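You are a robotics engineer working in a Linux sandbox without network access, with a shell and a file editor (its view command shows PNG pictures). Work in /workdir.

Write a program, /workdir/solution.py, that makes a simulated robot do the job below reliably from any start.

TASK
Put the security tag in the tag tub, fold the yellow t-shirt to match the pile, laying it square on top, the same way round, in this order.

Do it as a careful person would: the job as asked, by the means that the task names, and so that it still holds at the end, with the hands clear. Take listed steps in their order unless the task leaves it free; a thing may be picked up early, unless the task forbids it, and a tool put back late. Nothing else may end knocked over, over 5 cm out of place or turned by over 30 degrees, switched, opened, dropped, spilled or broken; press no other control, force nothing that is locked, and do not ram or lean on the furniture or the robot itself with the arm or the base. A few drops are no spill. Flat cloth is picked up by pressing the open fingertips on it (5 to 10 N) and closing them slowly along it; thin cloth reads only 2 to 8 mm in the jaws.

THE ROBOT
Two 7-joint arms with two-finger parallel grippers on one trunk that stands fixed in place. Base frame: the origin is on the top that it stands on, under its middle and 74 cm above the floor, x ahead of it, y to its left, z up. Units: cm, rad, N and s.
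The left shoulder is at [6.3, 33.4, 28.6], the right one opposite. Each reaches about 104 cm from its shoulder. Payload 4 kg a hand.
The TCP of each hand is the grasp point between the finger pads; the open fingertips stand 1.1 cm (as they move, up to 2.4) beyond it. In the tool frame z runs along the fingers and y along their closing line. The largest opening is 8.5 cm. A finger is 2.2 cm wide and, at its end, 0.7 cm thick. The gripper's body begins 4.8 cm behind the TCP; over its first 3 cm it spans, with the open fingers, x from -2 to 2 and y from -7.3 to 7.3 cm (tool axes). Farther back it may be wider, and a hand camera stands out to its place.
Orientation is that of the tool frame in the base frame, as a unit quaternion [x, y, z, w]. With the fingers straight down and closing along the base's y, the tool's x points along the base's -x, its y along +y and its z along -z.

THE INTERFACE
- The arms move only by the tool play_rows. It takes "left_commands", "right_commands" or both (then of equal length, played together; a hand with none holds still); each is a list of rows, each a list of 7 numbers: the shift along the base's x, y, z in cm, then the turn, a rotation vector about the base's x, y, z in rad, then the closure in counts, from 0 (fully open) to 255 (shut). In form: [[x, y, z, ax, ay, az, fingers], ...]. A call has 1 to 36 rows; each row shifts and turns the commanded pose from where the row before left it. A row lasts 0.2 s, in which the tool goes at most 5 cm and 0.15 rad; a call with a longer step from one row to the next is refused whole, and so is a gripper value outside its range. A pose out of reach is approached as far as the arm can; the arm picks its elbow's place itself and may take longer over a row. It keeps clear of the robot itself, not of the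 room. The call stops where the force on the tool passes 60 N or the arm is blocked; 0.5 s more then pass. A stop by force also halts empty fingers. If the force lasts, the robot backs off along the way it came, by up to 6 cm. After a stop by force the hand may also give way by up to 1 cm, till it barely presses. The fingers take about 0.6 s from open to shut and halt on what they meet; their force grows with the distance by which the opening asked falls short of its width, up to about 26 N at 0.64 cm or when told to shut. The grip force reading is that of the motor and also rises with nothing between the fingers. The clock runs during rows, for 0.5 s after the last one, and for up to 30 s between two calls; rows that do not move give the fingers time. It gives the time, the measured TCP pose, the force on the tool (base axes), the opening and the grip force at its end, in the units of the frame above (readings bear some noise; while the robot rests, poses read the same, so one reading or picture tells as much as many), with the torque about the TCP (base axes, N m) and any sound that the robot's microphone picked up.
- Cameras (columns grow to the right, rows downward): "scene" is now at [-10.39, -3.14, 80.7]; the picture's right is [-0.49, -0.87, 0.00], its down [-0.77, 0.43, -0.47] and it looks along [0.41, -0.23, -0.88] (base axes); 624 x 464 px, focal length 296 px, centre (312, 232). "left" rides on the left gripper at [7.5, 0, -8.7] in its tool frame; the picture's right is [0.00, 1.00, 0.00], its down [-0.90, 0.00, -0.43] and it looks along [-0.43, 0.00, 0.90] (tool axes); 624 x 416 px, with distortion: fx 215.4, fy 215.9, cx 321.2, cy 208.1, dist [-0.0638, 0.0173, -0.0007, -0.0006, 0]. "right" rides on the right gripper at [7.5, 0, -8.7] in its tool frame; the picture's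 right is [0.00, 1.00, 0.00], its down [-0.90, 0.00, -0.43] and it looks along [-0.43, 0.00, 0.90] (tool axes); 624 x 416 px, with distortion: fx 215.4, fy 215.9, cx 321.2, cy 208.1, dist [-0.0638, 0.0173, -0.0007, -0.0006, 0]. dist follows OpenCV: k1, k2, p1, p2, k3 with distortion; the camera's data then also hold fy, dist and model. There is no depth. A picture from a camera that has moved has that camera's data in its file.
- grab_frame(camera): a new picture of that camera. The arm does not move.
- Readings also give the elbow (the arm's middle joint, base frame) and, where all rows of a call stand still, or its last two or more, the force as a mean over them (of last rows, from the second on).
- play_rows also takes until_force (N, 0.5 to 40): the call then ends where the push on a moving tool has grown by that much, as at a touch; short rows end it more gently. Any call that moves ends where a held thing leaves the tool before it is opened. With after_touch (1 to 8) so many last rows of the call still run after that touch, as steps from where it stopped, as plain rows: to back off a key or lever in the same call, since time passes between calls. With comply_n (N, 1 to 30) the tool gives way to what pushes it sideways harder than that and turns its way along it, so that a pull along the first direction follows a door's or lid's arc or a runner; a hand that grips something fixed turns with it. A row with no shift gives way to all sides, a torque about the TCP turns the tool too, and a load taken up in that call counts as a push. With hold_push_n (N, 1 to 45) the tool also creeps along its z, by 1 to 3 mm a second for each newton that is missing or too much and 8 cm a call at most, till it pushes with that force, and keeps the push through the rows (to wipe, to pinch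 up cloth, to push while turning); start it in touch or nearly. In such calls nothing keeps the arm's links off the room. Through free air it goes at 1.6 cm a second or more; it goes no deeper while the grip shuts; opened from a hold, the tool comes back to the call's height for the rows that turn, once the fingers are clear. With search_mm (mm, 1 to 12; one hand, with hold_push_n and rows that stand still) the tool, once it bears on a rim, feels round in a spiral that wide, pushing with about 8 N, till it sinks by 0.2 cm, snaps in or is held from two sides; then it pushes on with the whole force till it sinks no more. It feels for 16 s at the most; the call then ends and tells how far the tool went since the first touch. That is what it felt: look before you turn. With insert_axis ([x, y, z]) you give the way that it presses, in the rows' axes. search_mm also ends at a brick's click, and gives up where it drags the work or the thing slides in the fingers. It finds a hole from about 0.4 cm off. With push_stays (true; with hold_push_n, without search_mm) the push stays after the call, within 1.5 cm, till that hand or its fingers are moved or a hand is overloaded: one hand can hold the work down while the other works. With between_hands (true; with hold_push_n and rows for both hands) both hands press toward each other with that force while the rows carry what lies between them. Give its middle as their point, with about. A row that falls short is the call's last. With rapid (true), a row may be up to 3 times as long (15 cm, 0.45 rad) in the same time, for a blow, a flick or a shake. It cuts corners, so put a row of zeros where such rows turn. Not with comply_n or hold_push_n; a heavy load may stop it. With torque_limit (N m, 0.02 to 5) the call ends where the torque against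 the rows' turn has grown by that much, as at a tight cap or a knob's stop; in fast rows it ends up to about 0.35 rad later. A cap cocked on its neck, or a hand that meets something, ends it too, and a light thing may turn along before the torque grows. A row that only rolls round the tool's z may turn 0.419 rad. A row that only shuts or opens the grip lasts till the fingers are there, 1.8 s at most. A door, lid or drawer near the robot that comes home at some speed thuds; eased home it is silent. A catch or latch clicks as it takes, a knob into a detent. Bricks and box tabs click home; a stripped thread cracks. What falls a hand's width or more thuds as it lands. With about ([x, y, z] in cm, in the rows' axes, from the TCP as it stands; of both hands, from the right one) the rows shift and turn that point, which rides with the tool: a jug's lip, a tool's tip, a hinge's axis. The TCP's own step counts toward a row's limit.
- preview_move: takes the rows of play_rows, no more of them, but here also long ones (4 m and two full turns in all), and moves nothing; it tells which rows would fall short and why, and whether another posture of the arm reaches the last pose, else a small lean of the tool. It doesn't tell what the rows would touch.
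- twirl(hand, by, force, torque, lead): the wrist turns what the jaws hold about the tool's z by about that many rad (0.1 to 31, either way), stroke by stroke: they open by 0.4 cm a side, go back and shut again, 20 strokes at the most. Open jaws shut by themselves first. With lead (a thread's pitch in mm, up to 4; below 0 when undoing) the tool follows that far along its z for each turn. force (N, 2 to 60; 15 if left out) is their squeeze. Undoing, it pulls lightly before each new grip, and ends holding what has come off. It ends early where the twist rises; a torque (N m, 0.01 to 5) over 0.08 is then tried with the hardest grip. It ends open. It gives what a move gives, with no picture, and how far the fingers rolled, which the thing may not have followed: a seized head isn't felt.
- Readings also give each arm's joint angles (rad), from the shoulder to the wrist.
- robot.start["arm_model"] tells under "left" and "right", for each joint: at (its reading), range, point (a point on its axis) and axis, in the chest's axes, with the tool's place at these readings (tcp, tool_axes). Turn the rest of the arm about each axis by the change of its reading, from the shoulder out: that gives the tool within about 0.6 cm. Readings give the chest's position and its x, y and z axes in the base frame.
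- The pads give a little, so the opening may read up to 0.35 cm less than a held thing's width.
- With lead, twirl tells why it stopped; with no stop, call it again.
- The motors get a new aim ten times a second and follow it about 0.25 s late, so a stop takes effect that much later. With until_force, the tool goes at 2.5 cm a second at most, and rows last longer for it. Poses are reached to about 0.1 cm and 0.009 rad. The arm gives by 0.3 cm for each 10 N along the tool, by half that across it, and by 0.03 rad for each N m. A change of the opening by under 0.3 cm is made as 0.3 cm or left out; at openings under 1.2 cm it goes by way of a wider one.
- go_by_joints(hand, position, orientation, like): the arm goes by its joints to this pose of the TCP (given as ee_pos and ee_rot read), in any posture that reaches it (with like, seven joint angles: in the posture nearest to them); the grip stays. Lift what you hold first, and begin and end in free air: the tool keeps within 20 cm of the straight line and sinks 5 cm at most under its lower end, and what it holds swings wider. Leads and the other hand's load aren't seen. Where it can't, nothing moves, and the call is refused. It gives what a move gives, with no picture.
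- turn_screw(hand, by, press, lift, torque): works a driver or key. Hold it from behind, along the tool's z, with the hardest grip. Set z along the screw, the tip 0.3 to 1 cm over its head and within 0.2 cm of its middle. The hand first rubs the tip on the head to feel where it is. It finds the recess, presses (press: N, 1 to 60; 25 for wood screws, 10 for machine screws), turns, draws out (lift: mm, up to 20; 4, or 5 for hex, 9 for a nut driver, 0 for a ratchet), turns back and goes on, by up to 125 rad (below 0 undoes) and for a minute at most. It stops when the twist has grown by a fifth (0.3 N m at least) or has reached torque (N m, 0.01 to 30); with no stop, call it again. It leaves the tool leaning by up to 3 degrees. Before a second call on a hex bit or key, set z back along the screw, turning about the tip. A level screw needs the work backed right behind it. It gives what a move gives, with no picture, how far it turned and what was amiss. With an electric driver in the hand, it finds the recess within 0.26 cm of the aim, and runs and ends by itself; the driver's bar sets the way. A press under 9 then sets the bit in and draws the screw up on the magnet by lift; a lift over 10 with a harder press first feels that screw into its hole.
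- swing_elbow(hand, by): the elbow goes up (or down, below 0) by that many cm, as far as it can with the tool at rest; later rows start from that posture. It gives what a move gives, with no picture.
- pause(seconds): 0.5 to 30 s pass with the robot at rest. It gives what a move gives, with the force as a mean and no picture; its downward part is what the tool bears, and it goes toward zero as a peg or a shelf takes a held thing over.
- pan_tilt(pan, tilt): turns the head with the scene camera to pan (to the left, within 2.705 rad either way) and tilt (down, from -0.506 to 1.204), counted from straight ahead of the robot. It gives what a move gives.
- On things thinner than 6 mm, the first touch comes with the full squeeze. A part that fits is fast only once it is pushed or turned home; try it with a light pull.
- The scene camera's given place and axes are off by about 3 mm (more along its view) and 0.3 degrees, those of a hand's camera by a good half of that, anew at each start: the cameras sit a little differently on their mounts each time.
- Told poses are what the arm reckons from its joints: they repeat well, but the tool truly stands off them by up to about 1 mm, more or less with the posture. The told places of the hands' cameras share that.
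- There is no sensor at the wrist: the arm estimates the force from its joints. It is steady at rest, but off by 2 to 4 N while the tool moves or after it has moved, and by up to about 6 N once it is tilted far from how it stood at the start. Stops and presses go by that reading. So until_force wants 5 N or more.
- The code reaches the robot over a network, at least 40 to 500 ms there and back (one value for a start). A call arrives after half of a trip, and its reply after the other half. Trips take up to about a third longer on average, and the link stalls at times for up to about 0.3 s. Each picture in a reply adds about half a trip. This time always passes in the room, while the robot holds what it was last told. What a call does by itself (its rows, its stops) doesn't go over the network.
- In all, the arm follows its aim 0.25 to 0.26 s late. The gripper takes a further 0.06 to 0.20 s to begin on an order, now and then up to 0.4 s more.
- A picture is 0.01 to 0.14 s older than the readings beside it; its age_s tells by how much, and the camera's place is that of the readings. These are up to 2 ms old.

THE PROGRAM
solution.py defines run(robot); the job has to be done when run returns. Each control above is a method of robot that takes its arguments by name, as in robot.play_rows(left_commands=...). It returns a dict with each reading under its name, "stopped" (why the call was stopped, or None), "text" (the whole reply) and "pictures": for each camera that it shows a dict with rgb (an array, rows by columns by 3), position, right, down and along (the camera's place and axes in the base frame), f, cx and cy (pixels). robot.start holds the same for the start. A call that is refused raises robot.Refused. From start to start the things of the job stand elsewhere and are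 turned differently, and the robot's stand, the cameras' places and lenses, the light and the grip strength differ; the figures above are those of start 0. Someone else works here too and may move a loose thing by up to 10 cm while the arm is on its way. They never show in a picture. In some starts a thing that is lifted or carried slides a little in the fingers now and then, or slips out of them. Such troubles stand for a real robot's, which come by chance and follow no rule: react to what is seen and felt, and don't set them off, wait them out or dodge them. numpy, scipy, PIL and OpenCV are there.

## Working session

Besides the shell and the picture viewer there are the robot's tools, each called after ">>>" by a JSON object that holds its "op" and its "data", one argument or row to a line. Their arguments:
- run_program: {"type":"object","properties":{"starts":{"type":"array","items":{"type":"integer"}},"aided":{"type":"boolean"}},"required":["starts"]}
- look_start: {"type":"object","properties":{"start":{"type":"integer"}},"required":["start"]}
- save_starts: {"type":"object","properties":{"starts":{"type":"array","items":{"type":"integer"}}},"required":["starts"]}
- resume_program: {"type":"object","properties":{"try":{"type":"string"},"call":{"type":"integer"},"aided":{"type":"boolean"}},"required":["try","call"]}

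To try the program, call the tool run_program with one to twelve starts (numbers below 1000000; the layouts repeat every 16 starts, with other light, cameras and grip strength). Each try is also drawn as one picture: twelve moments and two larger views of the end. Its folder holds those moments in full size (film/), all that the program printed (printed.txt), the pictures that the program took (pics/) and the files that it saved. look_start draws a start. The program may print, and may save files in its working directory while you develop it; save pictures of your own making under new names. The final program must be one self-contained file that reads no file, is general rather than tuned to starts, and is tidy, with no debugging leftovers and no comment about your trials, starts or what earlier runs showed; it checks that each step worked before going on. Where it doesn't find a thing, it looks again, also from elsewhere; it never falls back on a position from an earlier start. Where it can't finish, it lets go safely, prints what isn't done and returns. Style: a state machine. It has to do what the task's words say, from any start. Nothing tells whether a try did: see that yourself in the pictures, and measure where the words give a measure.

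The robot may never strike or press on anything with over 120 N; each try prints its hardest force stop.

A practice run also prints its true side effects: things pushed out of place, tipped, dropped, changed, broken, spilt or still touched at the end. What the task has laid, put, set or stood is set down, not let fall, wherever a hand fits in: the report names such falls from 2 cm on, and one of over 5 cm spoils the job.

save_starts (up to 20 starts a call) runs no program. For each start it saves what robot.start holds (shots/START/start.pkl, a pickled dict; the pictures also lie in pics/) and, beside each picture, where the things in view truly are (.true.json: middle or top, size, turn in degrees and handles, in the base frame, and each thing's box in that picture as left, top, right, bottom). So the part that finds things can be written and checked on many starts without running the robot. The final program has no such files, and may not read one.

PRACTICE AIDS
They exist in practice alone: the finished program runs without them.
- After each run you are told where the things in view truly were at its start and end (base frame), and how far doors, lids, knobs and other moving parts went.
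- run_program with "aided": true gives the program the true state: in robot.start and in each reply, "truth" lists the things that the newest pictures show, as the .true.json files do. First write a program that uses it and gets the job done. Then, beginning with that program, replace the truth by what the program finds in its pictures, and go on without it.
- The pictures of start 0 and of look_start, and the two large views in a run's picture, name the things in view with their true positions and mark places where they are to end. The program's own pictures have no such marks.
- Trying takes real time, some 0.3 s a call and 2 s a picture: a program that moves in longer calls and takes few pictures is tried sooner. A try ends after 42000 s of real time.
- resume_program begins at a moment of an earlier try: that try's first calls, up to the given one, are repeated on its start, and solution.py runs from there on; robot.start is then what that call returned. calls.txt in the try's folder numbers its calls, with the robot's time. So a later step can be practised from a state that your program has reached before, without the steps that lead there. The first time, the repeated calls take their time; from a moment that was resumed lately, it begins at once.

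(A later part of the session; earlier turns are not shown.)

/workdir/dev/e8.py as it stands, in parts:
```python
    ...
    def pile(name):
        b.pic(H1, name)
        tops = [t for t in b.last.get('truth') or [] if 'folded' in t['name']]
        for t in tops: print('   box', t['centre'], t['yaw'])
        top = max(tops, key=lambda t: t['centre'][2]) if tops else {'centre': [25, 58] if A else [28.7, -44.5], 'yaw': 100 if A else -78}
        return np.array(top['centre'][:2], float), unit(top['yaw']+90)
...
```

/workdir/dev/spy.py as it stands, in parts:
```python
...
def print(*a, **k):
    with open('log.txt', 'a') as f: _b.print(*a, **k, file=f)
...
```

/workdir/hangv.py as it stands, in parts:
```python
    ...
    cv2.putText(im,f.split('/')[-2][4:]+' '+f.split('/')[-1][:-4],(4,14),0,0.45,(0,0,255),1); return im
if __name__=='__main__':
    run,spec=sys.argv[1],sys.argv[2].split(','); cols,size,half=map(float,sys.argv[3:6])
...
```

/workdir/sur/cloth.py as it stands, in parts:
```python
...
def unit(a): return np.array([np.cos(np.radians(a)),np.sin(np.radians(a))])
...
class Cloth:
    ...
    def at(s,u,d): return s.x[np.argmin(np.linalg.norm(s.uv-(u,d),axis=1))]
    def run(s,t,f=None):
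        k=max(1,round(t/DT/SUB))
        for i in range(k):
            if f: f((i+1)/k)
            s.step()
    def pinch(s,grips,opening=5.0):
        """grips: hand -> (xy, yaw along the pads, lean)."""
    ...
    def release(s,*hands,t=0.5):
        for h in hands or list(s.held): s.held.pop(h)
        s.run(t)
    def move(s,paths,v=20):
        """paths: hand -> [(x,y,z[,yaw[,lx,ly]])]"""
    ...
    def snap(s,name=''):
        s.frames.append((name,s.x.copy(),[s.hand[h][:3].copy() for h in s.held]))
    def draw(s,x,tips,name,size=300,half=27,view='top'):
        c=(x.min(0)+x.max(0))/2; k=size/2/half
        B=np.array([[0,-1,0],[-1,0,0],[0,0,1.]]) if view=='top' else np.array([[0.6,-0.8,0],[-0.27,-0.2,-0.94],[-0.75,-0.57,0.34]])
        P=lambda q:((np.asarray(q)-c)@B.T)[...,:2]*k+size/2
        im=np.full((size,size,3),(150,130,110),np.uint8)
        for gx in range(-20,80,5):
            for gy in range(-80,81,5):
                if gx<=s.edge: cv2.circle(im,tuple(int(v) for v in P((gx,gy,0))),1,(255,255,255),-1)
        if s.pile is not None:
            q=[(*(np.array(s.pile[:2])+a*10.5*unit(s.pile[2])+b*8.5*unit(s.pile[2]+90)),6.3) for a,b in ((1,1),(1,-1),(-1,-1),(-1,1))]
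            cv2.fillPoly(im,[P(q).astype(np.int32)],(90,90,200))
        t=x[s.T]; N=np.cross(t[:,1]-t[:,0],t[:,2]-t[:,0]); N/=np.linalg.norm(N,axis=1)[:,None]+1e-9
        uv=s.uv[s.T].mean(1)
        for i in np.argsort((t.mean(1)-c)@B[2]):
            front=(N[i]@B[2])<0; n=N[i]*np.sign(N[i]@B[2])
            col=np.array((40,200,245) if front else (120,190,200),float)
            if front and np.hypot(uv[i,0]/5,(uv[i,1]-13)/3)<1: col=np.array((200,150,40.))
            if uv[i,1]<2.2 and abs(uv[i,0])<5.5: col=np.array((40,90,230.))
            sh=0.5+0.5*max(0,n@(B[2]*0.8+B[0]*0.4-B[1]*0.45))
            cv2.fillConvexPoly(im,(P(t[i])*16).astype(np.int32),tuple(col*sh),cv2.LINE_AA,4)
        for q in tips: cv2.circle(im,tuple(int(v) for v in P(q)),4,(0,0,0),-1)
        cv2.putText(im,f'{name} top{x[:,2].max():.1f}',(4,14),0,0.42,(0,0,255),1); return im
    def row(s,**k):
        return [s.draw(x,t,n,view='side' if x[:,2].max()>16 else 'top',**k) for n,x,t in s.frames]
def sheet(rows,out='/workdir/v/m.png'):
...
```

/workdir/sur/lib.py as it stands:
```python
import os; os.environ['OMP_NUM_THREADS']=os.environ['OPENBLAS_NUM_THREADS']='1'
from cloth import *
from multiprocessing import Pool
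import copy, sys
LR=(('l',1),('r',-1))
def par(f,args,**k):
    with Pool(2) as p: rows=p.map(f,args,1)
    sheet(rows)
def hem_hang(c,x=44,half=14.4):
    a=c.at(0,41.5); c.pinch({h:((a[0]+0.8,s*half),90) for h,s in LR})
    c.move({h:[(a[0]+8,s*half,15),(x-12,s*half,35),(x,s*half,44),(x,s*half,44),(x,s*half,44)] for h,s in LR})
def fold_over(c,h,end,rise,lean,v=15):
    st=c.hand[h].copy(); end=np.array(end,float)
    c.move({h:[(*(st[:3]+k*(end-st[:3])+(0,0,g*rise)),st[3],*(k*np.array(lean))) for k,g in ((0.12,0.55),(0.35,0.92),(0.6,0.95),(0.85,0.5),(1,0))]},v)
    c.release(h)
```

View /workdir/v/m.png

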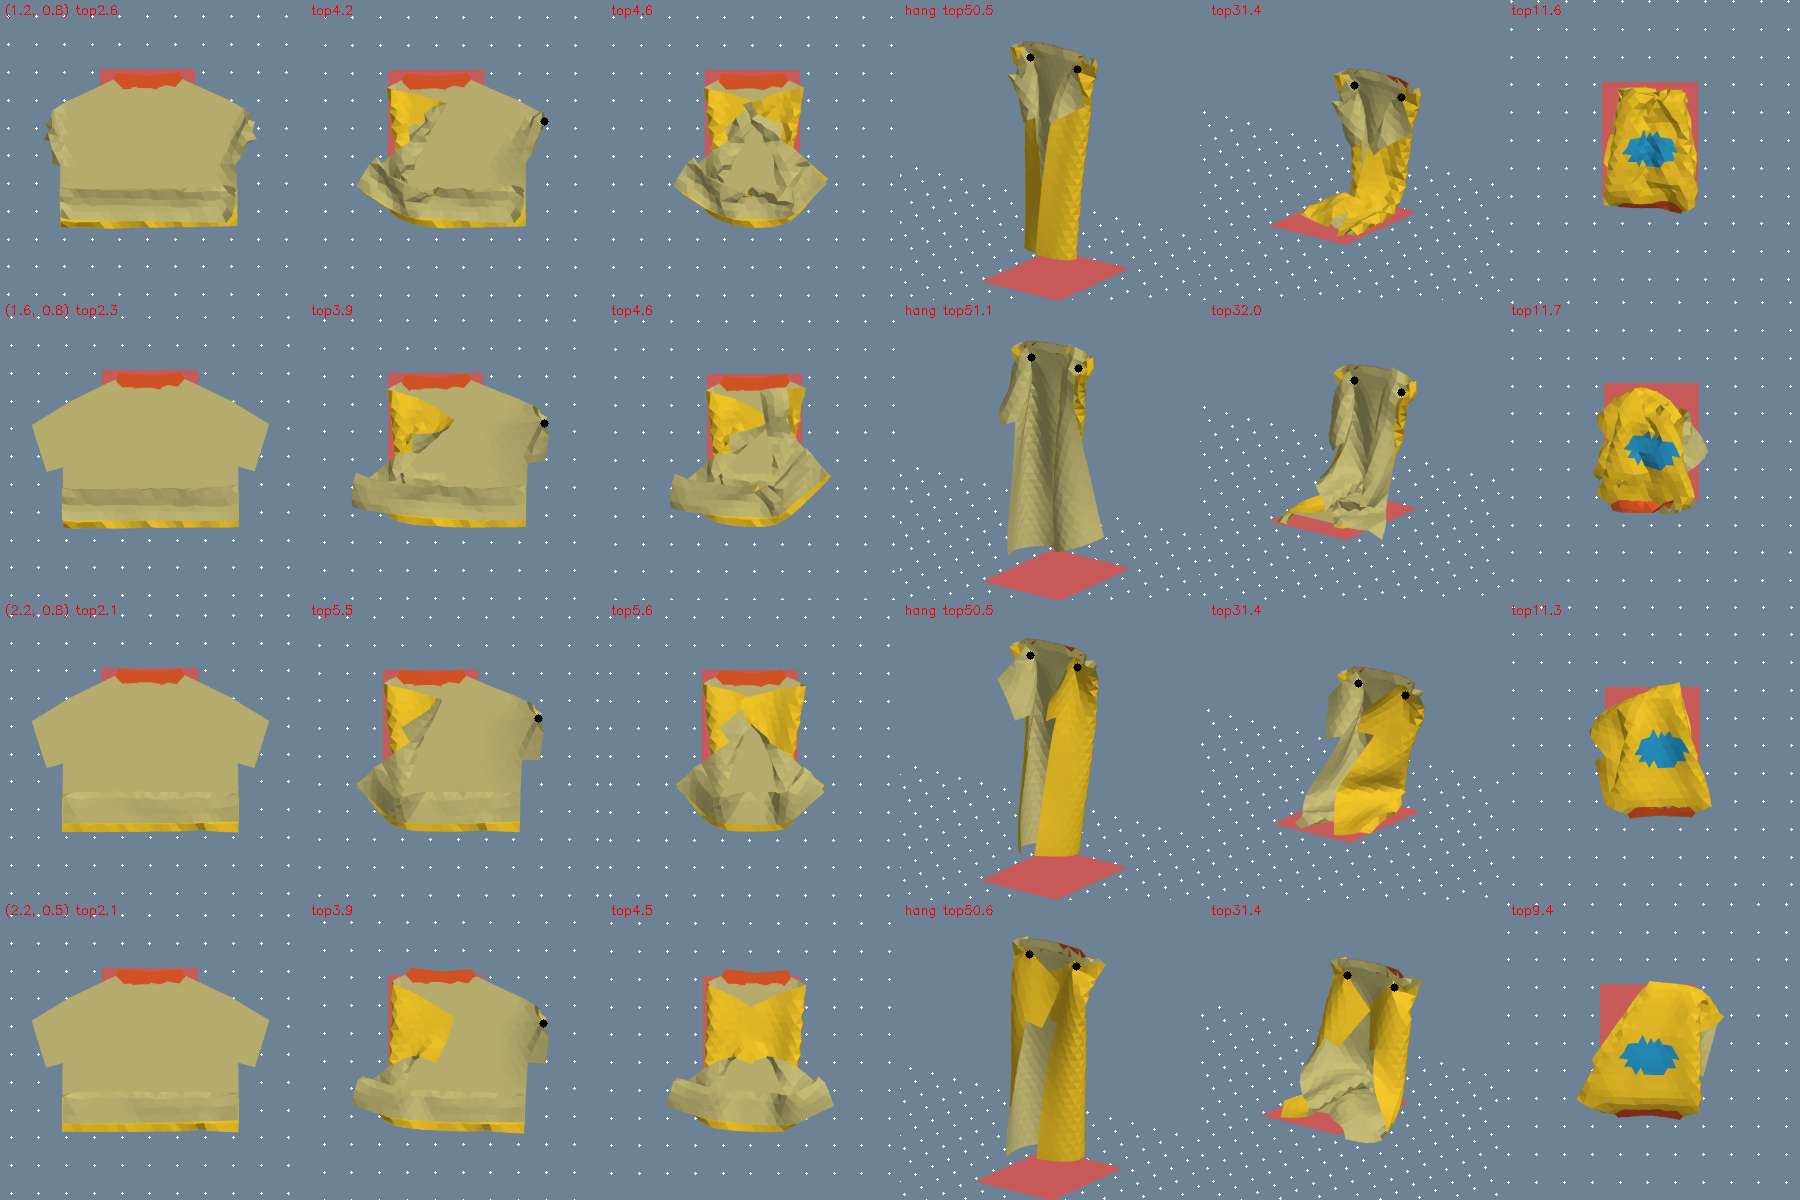

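```bash
cd /workdir/sur && python - <<'E'
src=open('cloth.py').read()
src=src.replace("for h in s.held]))","for h in s.held],s.pile))").replace("def draw(s,x,tips,name,","def draw(s,x,tips,name,pile,").replace("        if s.pile is not None:\n            q=[(*(np.array(s.pile[:2])+a*10.5*unit(s.pile[2])+b*8.5*unit(s.pile[2]+90)),6.3)","        if pile is not None:\n            q=[(*(np.array(pile[:2])+a*10.5*unit(pile[2])+b*8.5*unit(pile[2]+90)),6.3)").replace("s.draw(x,t,n,view","s.draw(x,t,n,p,view").replace("for n,x,t in s.frames","for n,x,t,p in s.frames")
open('cloth.py','w').write(src)
E
cat >> lib.py <<'E'
def score(c,pile=None):
    p=pile or c.pile; q=np.c_[(c.x[:,:2]-p[:2])@unit(p[2]),(c.x[:,:2]-p[:2])@unit(p[2]+90)]
    im=np.zeros((600,600),np.uint8)
    for t in q[c.T]: cv2.fillConvexPoly(im,((t+30)*10).astype(np.int32),1)
    lo,hi=q.min(0),q.max(0); ws=[im[:,int((lo[0]+k*(hi[0]-lo[0])+30)*10)].sum()/10 for k in (0.1,0.5,0.85)]
    n=(c.at(0,0.6)[:2]-p[:2])@unit(p[2]+90)
    return f'L{hi[0]-lo[0]:.1f} W{hi[1]-lo[1]:.1f} fill{im.sum()/100/np.prod(hi-lo):.2f} ws{np.round(ws,1).tolist()} mid{np.round((lo+hi)/2,1).tolist()} neck{n:.1f} top{c.x[:,2].max()-6.3:.1f}'
def edge_at(c,s,x,w=0.9):
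    m=np.abs(c.x[:,0]-x)<w; return (s*c.x[m,1]).max()
E
cat > t3.py <<'E'
from lib import *
def f(a):
    stiff,mu,edge,end=a
    c=Cloth(stiff=stiff,mu=mu,mut=mu,edge=edge,collar=(50.5,0)); c.run(0.5)
    c.pinch({h:((9.8,s*14.4),90) for h,s in LR})
    for h,s in LR: fold_over(c,h,(10.3,s*1.0,1.5),5.5,(0,25*s))
    c.snap(f'{a}')
    x=min(41,edge-2.5); D=50.5-x
    c.pinch({h:((x,s*(edge_at(c,s,x)-0.8)),0) for h,s in LR},4)
    u=abs(c.hand['l'][1])
    for h,s in LR: fold_over(c,h,(x+1,s*(2*9+1.1-u),2),7.8,(0,25*s))
    c.snap()
    c.pinch({'l':((c.x[:,0].min()+1.2,0),90)})
    if end=='fold':
        c.move({'l':[(x,0,z,90,l,0) for x,z,l in ((12,7,0),(20,14,0),(32,15,-10),(42,9,-25),(46.5,2.5,-35))]}); c.release(); c.snap()
        x0=c.x[:,0].min(); c.pinch({'l':((x0+1.5,0),90)},6)
        c.move({'l':[(x0+3,0,8),(x0+10,0,20),(x0+12,0,32),(x0+12,0,32)]}); c.snap('hang')
        c.edge=200; c.pile=(30,0,180)
        c.move({'l':[(30-a,0,6.3+z,90,-l,0) for a,z,l in ((12,24,0),(12,21.5,10),(7,18.5,20),(0,13.5,30),(-6,7,35),(-8.8,2,40))]},12); c.release(); c.snap()
    else:
        c.move({'l':[(x,0,z,90,l,0) for x,z,l in ((11,12,0),(11,30,0),(20,22,-10),(30,11,-25),(35.5,2.5,-35))]}); c.release(); c.snap()
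        x0=c.at(0,0)[0]; c.pinch({'l':((x0-2.3,0),90)},7)
        c.move({'l':[(x0-4,0,8),(x0-10,0,20),(x0-12,0,32),(x0-12,0,32)]}); c.snap('hang')
        c.edge=200; c.pile=(30,0,180)
        c.move({'l':[(30-a,0,6.3+z,90,l,0) for a,z,l in ((-11,24,0),(-11,20.5,10),(-6,17.5,20),(0,13,30),(6,7,35),(8.5,2,40))]},12); c.release(); c.snap()
    print(a,score(c)); return c.row()
par(f,[(1.3,0.8,200,'fold'),(1.8,0.6,200,'fold'),(1.3,0.8,200,'collar'),(1.8,0.6,200,'collar'),(1.5,0.7,40,'fold'),(1.5,0.7,40,'collar')])
E
time timeout 500 python t3.py
```

```text
(1.3, 0.8, 200, 'fold') L20.6 W19.7 fill0.61 ws[17.8, 13.6, 3.3] mid[-2.6, -0.6] neck2.9 top6.6
(1.8, 0.6, 200, 'collar') L17.3 W22.5 fill0.66 ws[6.1, 20.5, 16.0] mid[4.3, 0.5] neck-1.4 top5.9
(1.5, 0.7, 40, 'collar') L18.4 W21.9 fill0.71 ws[5.6, 19.7, 17.6] mid[3.7, 0.4] neck0.8 top5.2
(1.8, 0.6, 200, 'fold') L21.2 W19.2 fill0.63 ws[8.7, 16.1, 7.4] mid[-2.8, -0.6] neck-1.7 top6.3
(1.3, 0.8, 200, 'collar') L17.7 W20.3 fill0.62 ws[7.1, 16.5, 16.7] mid[4.8, -0.9] neck0.1 top6.2
(1.5, 0.7, 40, 'fold') L18.7 W21.7 fill0.72 ws[19.3, 20.0, 9.2] mid[-4.0, 1.8] neck4.9 top6.1
real	0m48.221s
user	1m29.638s
sys	0m0.205s
```

View /workdir/v/m.png

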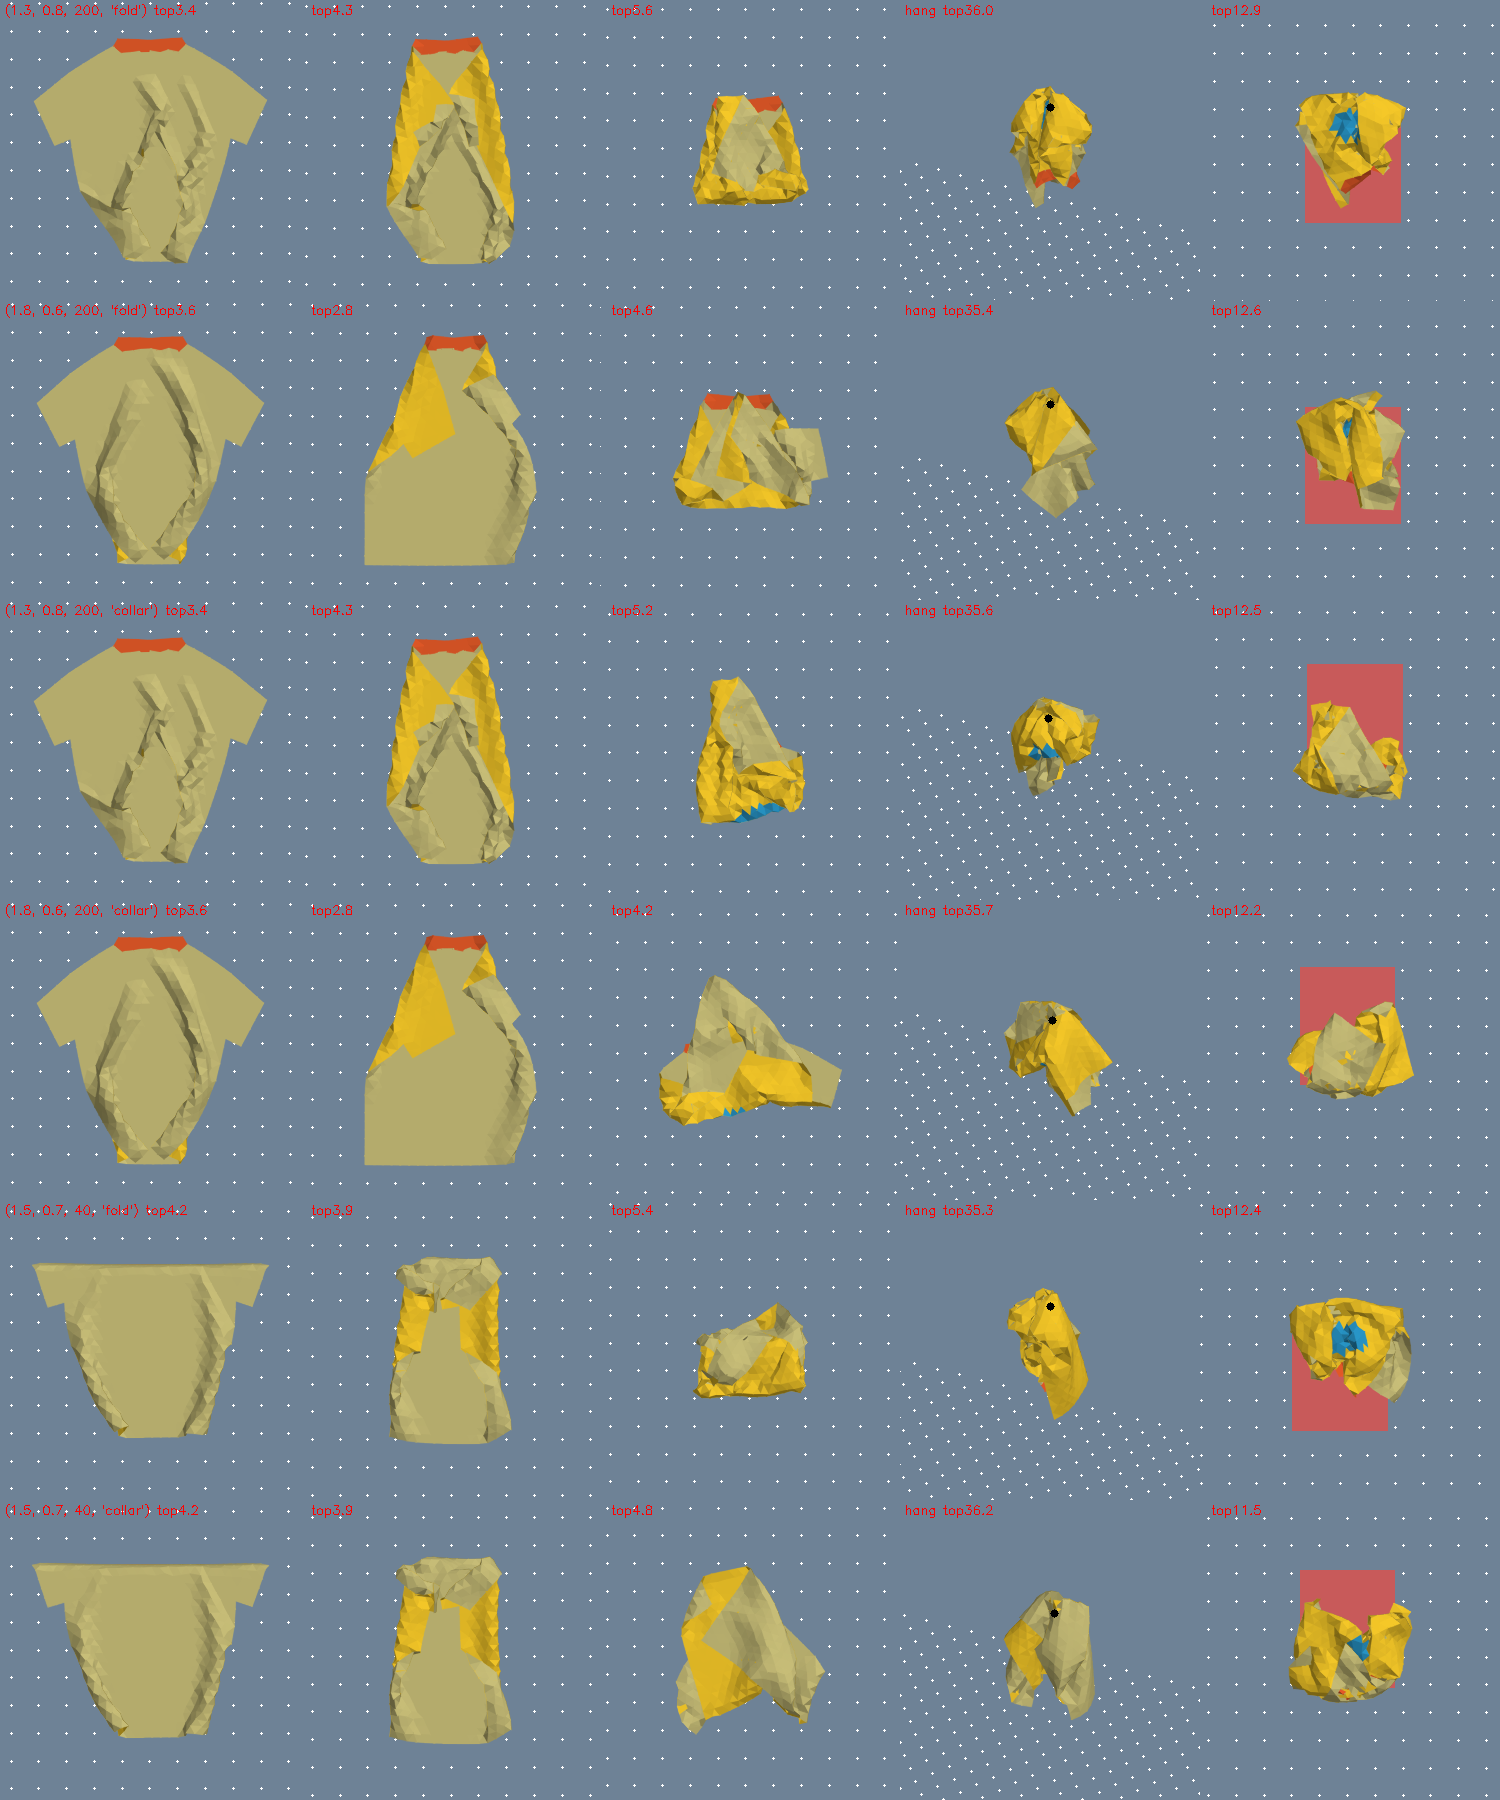

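```bash
cd /workdir/sur && cat > t4.py <<'E'
from lib import *
def two(c,pts,v=12):
    """pts: (dx,dy,z[,lx,ly]) offsets from where the hands were pinched"""
    c.move({h:[(c.base[h][0]+q[0],c.base[h][1]+q[1],q[2],c.base[h][3],*(c.base[h][4:6]+(q[3:5] if len(q)>3 else 0))) for q in pts] for h in c.held},v)
def grab(c,g,o=5):
    c.pinch(g,o); c.base={h:c.hand[h].copy() for h in g}
def Z(a):
    stiff,mu=a
    c=Cloth(stiff=stiff,mu=mu,mut=mu,collar=(60,0))
    grab(c,{h:((60-4.6,s*11.5),90) for h,s in LR})
    two(c,[(-3,0,6),(-12,0,12),(-24,0,12),(-31,0,7),(-35,0,1.5)],20); c.release(); c.snap(f'Z{a}')
    x0,x1=c.at(9,2.5)[0],c.x[:,0].max()
    grab(c,{'l':((x0+1.2,9),0),'r':((x1-1.2,9),0)})
    two(c,[(0,-2,8),(0,-6,20),(0,-8,38),(0,-8,38)],20); c.snap()
    mid=(c.x[:,0].min()+c.x[:,0].max())/2; c.pile=(mid,0,180)
    two(c,[(0,y-9,z+6.3) for y,z in ((4,31),(0,27),(-5,23.5),(-10,19.5),(-10,18.5))]); c.snap()
    two(c,[(0,y-9,z+6.3,0,l) for y,z,l in ((-4,17,-5),(2,13.5,-15),(7,7.5,-25),(9,2,-30))]); c.release(); c.snap()
    print('Z',a,score(c)); return c.row()
def J(a):
    stiff,mu=a
    c=Cloth(stiff=stiff,mu=mu,mut=mu,collar=(60,0),face=1)
    grab(c,{'l':((60-3.7,9),0),'r':((60-40.3,9),0)})
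    two(c,[(0,-2,8),(0,-6,20),(0,-8,33),(0,-8,33)],20); c.snap(f'J{a}')
    two(c,[(0,y-9,z) for y,z in ((4,31),(0,27),(-5,23.5),(-10,19.5),(-10,18.5))]); c.snap()
    two(c,[(0,y-9,z,0,l) for y,z,l in ((-4,17,-5),(2,13.5,-15),(7,7.5,-25),(9,2,-30))]); c.release(); c.snap()
    x=c.at(0,21.5)[0]
    grab(c,{h:((x,s*(edge_at(c,s,x)-1.5)),90) for h,s in LR})
    two(c,[(0,0,31),(0,0,31)],15); c.snap()
    c.pile=(x,(c.hand['l'][1]+c.hand['r'][1])/2,0)
    two(c,[(q,0,z+6.3,l,0) for q,z,l in ((12,24,0),(11,21.5,5),(6,18.5,15),(0,13.5,25),(-6,7,35),(-9.5,2,40))]); c.release(); c.snap()
    print('J',a,score(c)); return c.row()
def S(a):
    stiff,mu,end=a
    c=Cloth(stiff=stiff,mu=mu,mut=mu,collar=(60,0))
    for s in (1,-1):
        c.pinch({'l':((60-9.5,s*20),0),'r':((60-40.3,s*14.8),0)},4)
        st={h:c.hand[h].copy() for h in 'lr'}
        c.move({h:[(st[h][0],s*(9+(abs(st[h][1])-9)*np.cos(t)+0.4*t/3.14),1+(abs(st[h][1])-9)*0.9*np.sin(t),0,0,s*t*14) for t in np.linspace(0.5,3.14,6)] for h in 'lr'},12); c.release()
    c.snap(f'S{a}')
    x=c.x[:,0].min()
    grab(c,{h:((x+1.2,s*6.5),90) for h,s in LR})
    two(c,[(3,0,7),(11,0,14),(23,0,15,-10,0),(32,0,9,-25,0),(36,0,2.5,-35,0)],15); c.release(); c.snap()
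    if end=='fold':
        x=c.x[:,0].min(); grab(c,{h:((x+1.5,s*7),90) for h,s in LR},6)
        two(c,[(2,0,8),(9,0,20),(11,0,31),(11,0,31)],15); c.snap(); c.pile=(x+1.5,0,180)
        two(c,[(-q,0,z+6.3,-l,0) for q,z,l in ((12,24,0),(11,21.5,5),(6,18.5,15),(0,13.5,25),(-6,7,35),(-9.3,2,40))]); c.release(); c.snap()
    else:
        x=c.at(6.5,2)[0]; grab(c,{h:((x-1.8,s*6.5),90) for h,s in LR},6)
        two(c,[(-2,0,8),(-9,0,20),(-11,0,31),(-11,0,31)],15); c.snap(); c.pile=(x-1.8,0,180)
        two(c,[(-q,0,z+6.3,l,0) for q,z,l in ((-11,24,0),(-11,19.5,5),(-6,16.5,15),(0,12,25),(5,6.5,35),(7.5,2,40))]); c.release(); c.snap()
    print('S',a,score(c)); return c.row()
def f(a): return globals()[a[0]](a[1:])
if __name__=='__main__': par(f,[('Z',1.3,0.8),('Z',1.8,0.6),('J',1.3,0.8),('J',1.8,0.6),('S',1.5,0.7,'fold'),('S',1.5,0.7,'collar')])
E
time timeout 500 python t4.py
```

```text
Z (1.8, 0.6) L18.1 W20.1 fill0.95 ws[19.8, 19.6, 19.9] mid[-0.1, -2.4] neck-4.2 top4.2
J (1.3, 0.8) L22.3 W22.3 fill0.84 ws[19.8, 20.5, 19.3] mid[-0.9, 0.7] neck1.9 top4.8
S (1.5, 0.7, 'fold') L20.2 W18.5 fill0.83 ws[14.5, 16.8, 15.8] mid[-6.1, 0.2] neck0.6 top3.5
real	0m39.618s
user	1m9.050s
sys	0m0.144s
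```

View /workdir/v/m.png

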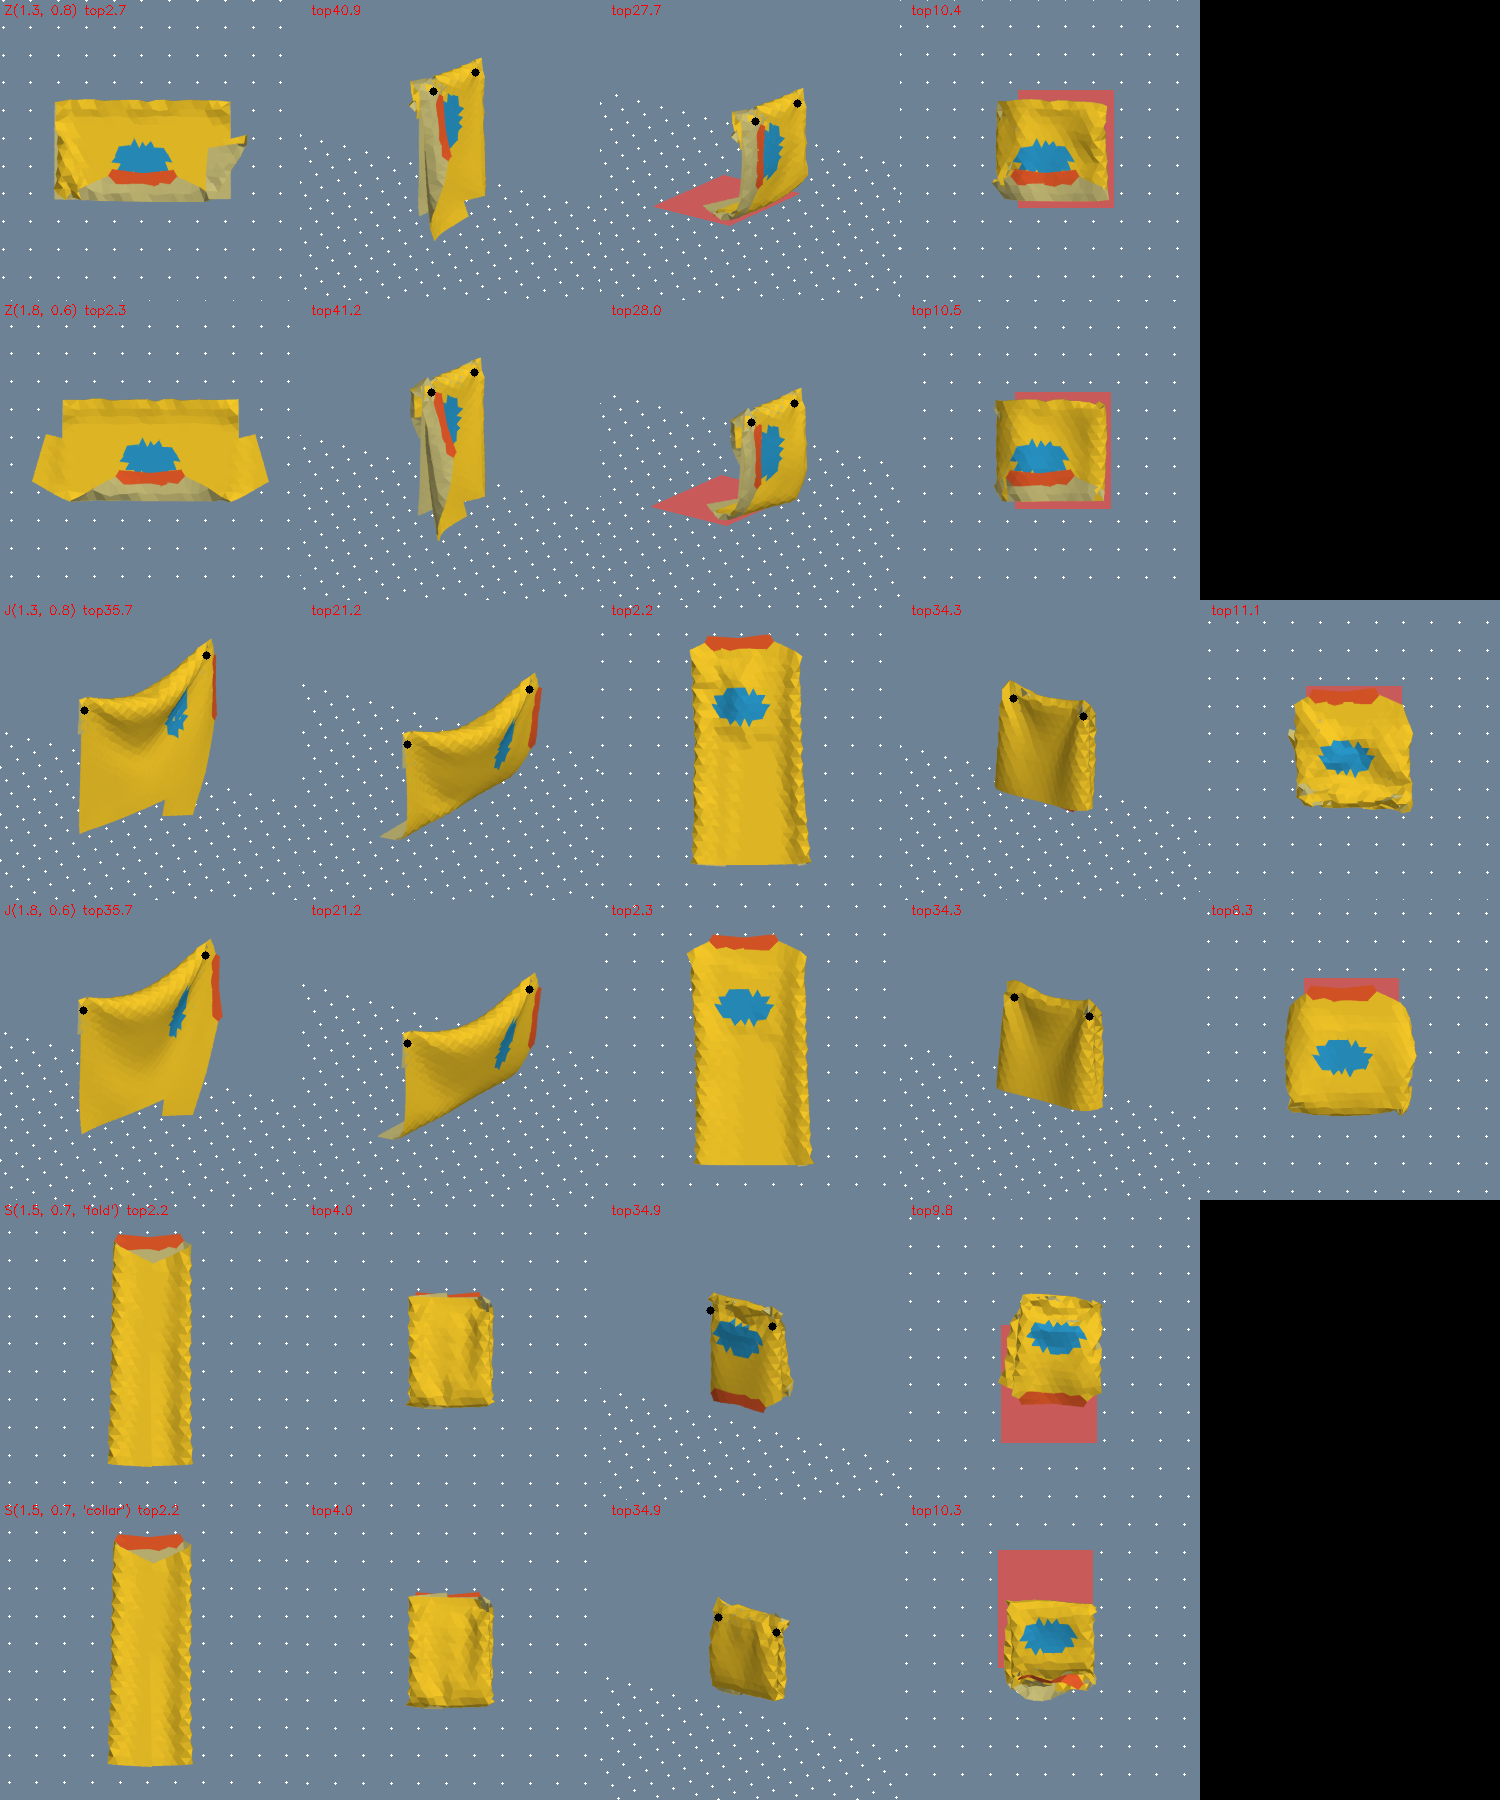

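```bash
cd /workdir; for s in 2 4 9 11 12 7 8; do echo "--- $s"; awk '/^== take_hem/{p=1} /^== fold_sides/{exit} p' runs/015_start$s/log.txt | grep -v grab_frame | sed 's/ real=[0-9]*//; s/q\[[^]]*\]//g; s/      shirt//' | sed -n '2,12p' | cut -c1-170 | grep -v 'n1[0-9] r.*15\.[0-9]\]'; done
```

```text
--- 2
#33 t=91.7   l [32.4,11.9,0.2] 88 [0,0] F4 w0.4  n13 r [31.6,-15.5,0.2] 268 [0,0] F5 w0.32  n13
 hem [[32.3, 13.8, 0.4], [30.6, -17.2, 1.0]] slv [[48.6, -15.3, 2.8], [47.5, 13.6, 1.0]] neck [41.0, -0.3, 0.8] top 5.4 open 0.52
== lay_flat
#34 t=96.3   l [26.1,12.0,44.0] 90 [0,0] F1 w0.4  n20 r [26.1,-15.7,44.1] 270 [0,0] F1 w0.32  n20
 hem [[25.9, 13.9, 44.2], [25.1, -17.3, 44.7]] slv [[31.2, -21.4, 14.0], [28.3, 12.4, 11.7]] neck [27.0, -2.7, 4.2] top 45.7 open 0.17
#35 t=103.1   l [55.0,12.0,2.0] 90 [20,0] F2 w0.4  n30 r [55.1,-15.6,2.1] 270 [20,0] F3 w0.32  n30
 hem [[54.9, 13.8, 2.1], [54.0, -17.2, 2.4]] slv [[40.2, -20.5, 0.8], [39.9, 11.6, 0.5]] neck [32.7, -4.0, 0.2] top 4.1 open 0.56
#36 t=105.3   l [55.1,12.3,10.9] 90 [20,0] F2 w2.72  n7 r [55.1,-15.9,10.9] 270 [20,0] F3 w2.72  n7
 hem [[52.5, 13.6, 0.2], [51.6, -17.1, 0.7]] slv [[40.2, -20.5, 0.8], [39.9, 11.6, 0.5]] neck [32.7, -4.0, 0.2] top 4.4 open 0.56
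#37 t=109.5   l [40.1,58.0,28.1] 195 [0,0] F3 w2.72  n17 r [40.1,-57.9,28.1] 165 [0,0] F2 w2.72  n17
--- 4
#35 t=101.5   l [32.0,4.1,0.3] 88 [0,0] F6 w0.31  n13 r [31.6,-23.1,0.3] 269 [0,0] F5 w0.39  n13
 hem [[31.9, 6.0, 0.3], [31.5, -24.0, 0.4]] slv [[47.2, -24.2, 3.2], [46.6, 5.8, 1.1]] neck [42.0, -8.6, 0.6] top 6.1 open 0.53
== lay_flat
#36 t=106.1   l [25.8,3.6,44.0] 90 [0,0] F2 w0.31  n20 r [25.9,-23.8,44.0] 270 [0,0] F2 w0.39  n20
 hem [[25.7, 5.4, 44.0], [25.9, -24.8, 44.2]] slv [[25.1, -31.1, 13.7], [32.3, 5.3, 10.6]] neck [27.9, -12.9, 4.1] top 46.3 open 0.15
#37 t=113.5   l [54.8,3.6,2.1] 90 [20,0] F3 w0.31  n30 r [55.0,-23.9,2.0] 270 [20,0] F2 w0.39  n30
 hem [[54.6, 5.4, 2.1], [54.8, -24.8, 2.1]] slv [[42.9, -30.1, 0.1], [39.1, 5.5, 0.1]] neck [32.0, -13.0, 0.2] top 4.3 open 0.59
#38 t=115.7   l [54.8,3.8,10.9] 90 [20,0] F2 w2.77  n7 r [55.0,-24.1,10.8] 270 [20,0] F3 w2.69  n7
 hem [[53.4, 5.3, 1.6], [52.7, -24.9, 3.3]] slv [[42.9, -30.1, 0.1], [39.1, 5.5, 0.1]] neck [32.0, -13.0, 0.2] top 5.1 open 0.59
#39 t=120.0   l [39.8,58.3,28.2] 195 [0,0] F2 w2.77  n17 r [40.0,-57.9,28.0] 165 [0,0] F1 w2.69  n17
--- 9
#33 t=90.9   l [32.4,2.7,0.3] 89 [0,0] F3 w0.31  n13 r [31.7,-25.0,0.3] 269 [0,0] F6 w0.41  n13
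 hem [[32.3, 5.0, 0.6], [31.6, -26.3, 0.6]] slv [[49.3, -23.9, 2.1], [47.6, 6.7, 0.1]] neck [43.4, -9.1, 0.6] top 6.1 open 0.51
== lay_flat
#34 t=95.6   l [26.0,3.6,44.1] 90 [0,0] F3 w0.31  n20 r [26.0,-24.2,44.0] 270 [0,0] F4 w0.41  n20
 hem [[26.0, 5.9, 44.4], [25.9, -25.5, 44.3]] slv [[31.3, -27.5, 12.4], [28.5, 5.7, 11.1]] neck [26.6, -9.8, 3.9] top 45.9 open 0.14
#35 t=102.2   l [55.1,3.7,2.1] 90 [20,0] F1 w0.31  n30 r [55.0,-24.2,1.9] 270 [20,0] F3 w0.41  n30
 hem [[54.9, 6.1, 2.3], [54.8, -25.6, 2.2]] slv [[41.2, -29.2, 0.1], [36.6, 5.0, 1.5]] neck [29.8, -10.3, 0.2] top 3.9 open 0.58
#36 t=104.3   l [55.0,3.9,11.0] 90 [20,0] F2 w2.72  n7 r [55.0,-24.4,10.8] 270 [20,0] F2 w2.72  n7
 hem [[53.2, 5.7, 10.5], [57.7, -22.6, 2.8]] slv [[41.2, -29.2, 0.1], [36.6, 5.0, 1.4]] neck [29.8, -10.3, 0.2] top 10.9 open 0.59
#37 t=108.5   l [40.0,58.1,28.1] 195 [0,0] F1 w2.69  n17 r [40.0,-58.1,28.0] 165 [0,0] F2 w2.72  n17
--- 11
#33 t=91.9   l [31.3,2.6,0.3] 89 [0,0] F4 w0.32  n13 r [30.6,-23.6,0.2] 269 [0,0] F4 w0.32  n13
 hem [[31.1, 5.0, 0.3], [29.6, -25.1, 1.0]] slv [[48.2, -22.5, 2.3], [47.1, 5.9, 2.3]] neck [41.0, -8.1, 0.7] top 5.7 open 0.54
== lay_flat
#34 t=96.5   l [26.0,3.3,44.1] 90 [0,0] F1 w0.32  n20 r [25.9,-23.2,44.0] 270 [0,0] F1 w0.32  n20
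 hem [[25.7, 5.7, 44.2], [25.0, -24.5, 44.7]] slv [[29.0, -31.5, 13.6], [26.9, 5.9, 10.0]] neck [26.8, -10.6, 3.3] top 46.0 open 0.15
#35 t=103.1   l [55.1,3.3,2.1] 90 [20,0] F2 w0.32  n30 r [54.9,-23.2,2.0] 270 [20,0] F2 w0.32  n30
 hem [[54.8, 5.7, 2.1], [53.8, -24.4, 2.4]] slv [[41.8, -29.7, 0.1], [37.3, 6.5, 2.1]] neck [29.6, -10.8, 1.0] top 3.9 open 0.61
#36 t=105.3   l [55.1,3.5,10.9] 90 [20,0] F3 w2.67  n7 r [54.9,-23.4,10.9] 270 [20,0] F1 w2.75  n7
 hem [[54.6, 5.9, 2.1], [52.3, -25.2, 3.3]] slv [[41.8, -29.7, 0.1], [37.3, 6.5, 2.1]] neck [29.6, -10.8, 1.0] top 4.4 open 0.61
#37 t=109.3   l [40.0,58.0,28.1] 195 [0,0] F2 w2.67  n17 r [39.9,-58.1,28.0] 165 [0,0] F1 w2.75  n17
--- 12
#33 t=90.4   l [38.1,22.0,0.2] 91 [0,0] F7 w0.4  n13 r [38.4,-5.0,0.3] 271 [0,0] F4 w0.45  n13
 hem [[39.1, -7.1, 0.9], [38.2, 23.1, 0.1]] slv [[20.9, 21.9, 1.9], [21.9, -8.7, 1.1]] neck [28.3, 5.9, 0.7] top 5.2 open 0.55
== lay_flat
#34 t=95.1   l [44.2,21.1,43.9] 90 [0,0] F2 w0.4  n20 r [44.0,-6.1,44.1] 270 [0,0] F1 w0.45  n20
 hem [[44.6, -8.3, 44.7], [44.3, 22.2, 43.8]] slv [[40.1, 26.7, 13.1], [43.9, -8.3, 10.1]] neck [43.4, 8.3, 3.4] top 45.9 open 0.15
#35 t=101.7   l [15.2,21.1,2.0] 90 [-24,4] F2 w0.4  n30 r [15.0,-6.1,2.1] 270 [-20,0] F2 w0.45  n30
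 hem [[15.6, -8.5, 2.6], [15.2, 22.3, 1.9]] slv [[29.2, 27.4, 0.2], [34.0, -7.0, 1.7]] neck [40.6, 8.2, 0.5] top 3.8 open 0.64
#36 t=103.8   l [15.2,21.3,10.8] 90 [-24,4] F1 w2.67  n7 r [15.0,-6.3,11.0] 270 [-20,0] F3 w2.67  n7
 hem [[15.3, -8.5, 2.3], [16.1, 22.0, 3.1]] slv [[29.2, 27.4, 0.2], [34.0, -7.0, 1.7]] neck [40.6, 8.2, 0.5] top 4.5 open 0.64
#37 t=109.2   l [40.1,57.9,28.0] 195 [0,0] F2 w2.67  n23 r [40.0,-58.0,28.1] 165 [0,0] F2 w2.67  n23
--- 7
#33 t=97.0   l [36.6,25.4,0.3] 92 [0,0] F1 w0.32  n13 r [37.4,-1.7,0.3] 272 [0,0] F2 w0.53  n13
 hem [[37.7, -3.8, 0.6], [37.2, 27.4, 0.4]] slv [[18.6, 25.1, 1.1], [22.3, -5.1, 2.1]] neck [28.3, 9.7, 0.7] top 4.9 open 0.53
== lay_flat
#34 t=101.7   l [44.2,23.6,44.0] 90 [0,0] F2 w0.32  n20 r [44.1,-3.7,44.1] 270 [0,0] F1 w0.32  n20
 hem [[44.3, -5.7, 44.4], [44.9, 25.6, 44.1]] slv [[38.5, 29.1, 13.4], [42.2, -5.9, 11.1]] neck [43.0, 11.2, 4.5] top 46.0 open 0.15
#35 t=108.4   l [15.2,23.6,2.0] 90 [-26,4] F2 w0.32  n30 r [15.1,-3.7,2.1] 270 [-20,0] F1 w0.32  n30
 hem [[15.4, -5.8, 2.4], [16.0, 25.5, 1.9]] slv [[29.7, 28.9, 0.1], [32.1, -6.3, 0.4]] neck [38.8, 12.1, 0.2] top 3.9 open 0.58
#36 t=110.5   l [15.3,23.8,10.9] 90 [-26,4] F3 w2.71  n7 r [15.2,-3.9,11.0] 270 [-20,0] F2 w2.76  n7
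 hem [[16.9, -5.3, 3.6], [16.8, 25.4, 3.1]] slv [[29.7, 28.9, 0.1], [32.1, -6.3, 0.4]] neck [38.8, 12.1, 0.2] top 4.5 open 0.58
#37 t=116.1   l [40.2,58.0,28.1] 195 [0,0] F1 w2.71  n23 r [40.2,-58.0,28.2] 165 [0,0] F2 w2.76  n23
--- 8
#33 t=97.5   l [34.3,23.9,0.3] 89 [0,0] F6 w0.35  n13 r [33.7,-3.1,0.3] 269 [0,0] F3 w0.43  n13
 hem [[34.1, -5.2, 0.5], [34.7, 25.9, 1.1]] slv [[18.0, 23.3, 1.1], [18.5, -7.8, 0.2]] neck [23.5, 8.7, 0.7] top 5.7 open 0.48
== lay_flat
#34 t=103.0   l [41.2,23.4,44.1] 90 [0,0] F2 w0.35  n20 r [41.2,-3.9,44.1] 270 [0,0] F2 w0.43  n20
 hem [[41.6, -5.9, 44.2], [41.6, 25.3, 44.9]] slv [[38.7, 29.3, 11.9], [45.6, -4.7, 10.4]] neck [44.0, 10.5, 3.7] top 46.1 open 0.15
#35 t=109.8   l [12.2,23.4,2.1] 90 [-32,4] F2 w0.35  n30 r [12.2,-4.0,2.2] 270 [-20,0] F2 w0.43  n30
 hem [[12.5, -6.1, 2.2], [12.9, 25.3, 2.6]] slv [[25.2, 27.8, 0.1], [32.0, -3.3, 1.7]] neck [37.6, 10.1, 0.2] top 3.7 open 0.61
#36 t=112.0   l [12.2,23.7,10.8] 90 [-32,4] F1 w2.67  n7 r [12.1,-4.2,11.0] 270 [-20,0] F3 w2.73  n7
 hem [[16.1, -5.5, 1.4], [16.2, 24.4, 1.1]] slv [[25.2, 27.8, 0.1], [32.0, -3.3, 1.6]] neck [37.6, 10.1, 0.2] top 3.7 open 0.62
#37 t=118.2   l [40.0,57.9,28.1] 195 [0,0] F4 w2.67  n23 r [39.9,-58.1,28.1] 165 [0,0] F3 w2.73  n23
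```

```bash
cd /workdir/sur && cat > t5.py <<'E'
from lib import *
PATHS={'now':[(44,44),(41,42),(39,40.5),(19,20.5),(14.5,12.5),(18,7),(15,2)],
 'drag':[(52,44),(48,39),(34,33),(18,24),(14,14),(18,7),(15,2)],
 'brush':[(52,44),(50,38.5),(40,36),(28,31),(16,23),(14,14),(18,7),(15,2)]}
def f(a):
    name,edge=a; row=[]
    for stiff,mu,seed in ((1.1,0.8,0),(1.2,0.8,1),(1.3,0.9,2),(1.4,0.7,3),(1.6,0.8,4),(1.2,0.6,5)):
        rng=np.random.default_rng(seed)
        c=Cloth(stiff=stiff,mu=mu,mut=mu,collar=(61.5,0)); P=PATHS[name]
        x=c.x.copy(); u=c.uv[:,0]; d=c.uv[:,1]
        cup=[rng.choice([-1,1,-1])*rng.uniform(2,6) for _ in range(2)]
        c.pinch({h:((20.8+rng.uniform(-.5,.5),s*14.4),90) for h,s in LR})
        half=14.4-rng.uniform(0,0.8)
        c.move({h:[(28,s*half,15),(40,s*half,35),(P[0][0],s*half,44)] for h,s in LR},30)
        c.v[:,0]+=np.where(u>0,cup[0],cup[1])*np.maximum(np.abs(u)-10,0)*1.5*(d<20); c.run(0.7); c.edge=edge
        c.move({h:[(x,s*half,z) for x,z in P[1:]] for h,s in LR},14); c.release(t=0.2); c.snap(f'{a}{stiff}'); row+=c.row(size=280)
    return row
par(f,[('now',200),('drag',200),('brush',200),('now',43),('drag',43),('brush',43)])
E
time timeout 560 python t5.py
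```

```text
real	1m4.937s
user	2m6.292s
sys	0m0.086s
```

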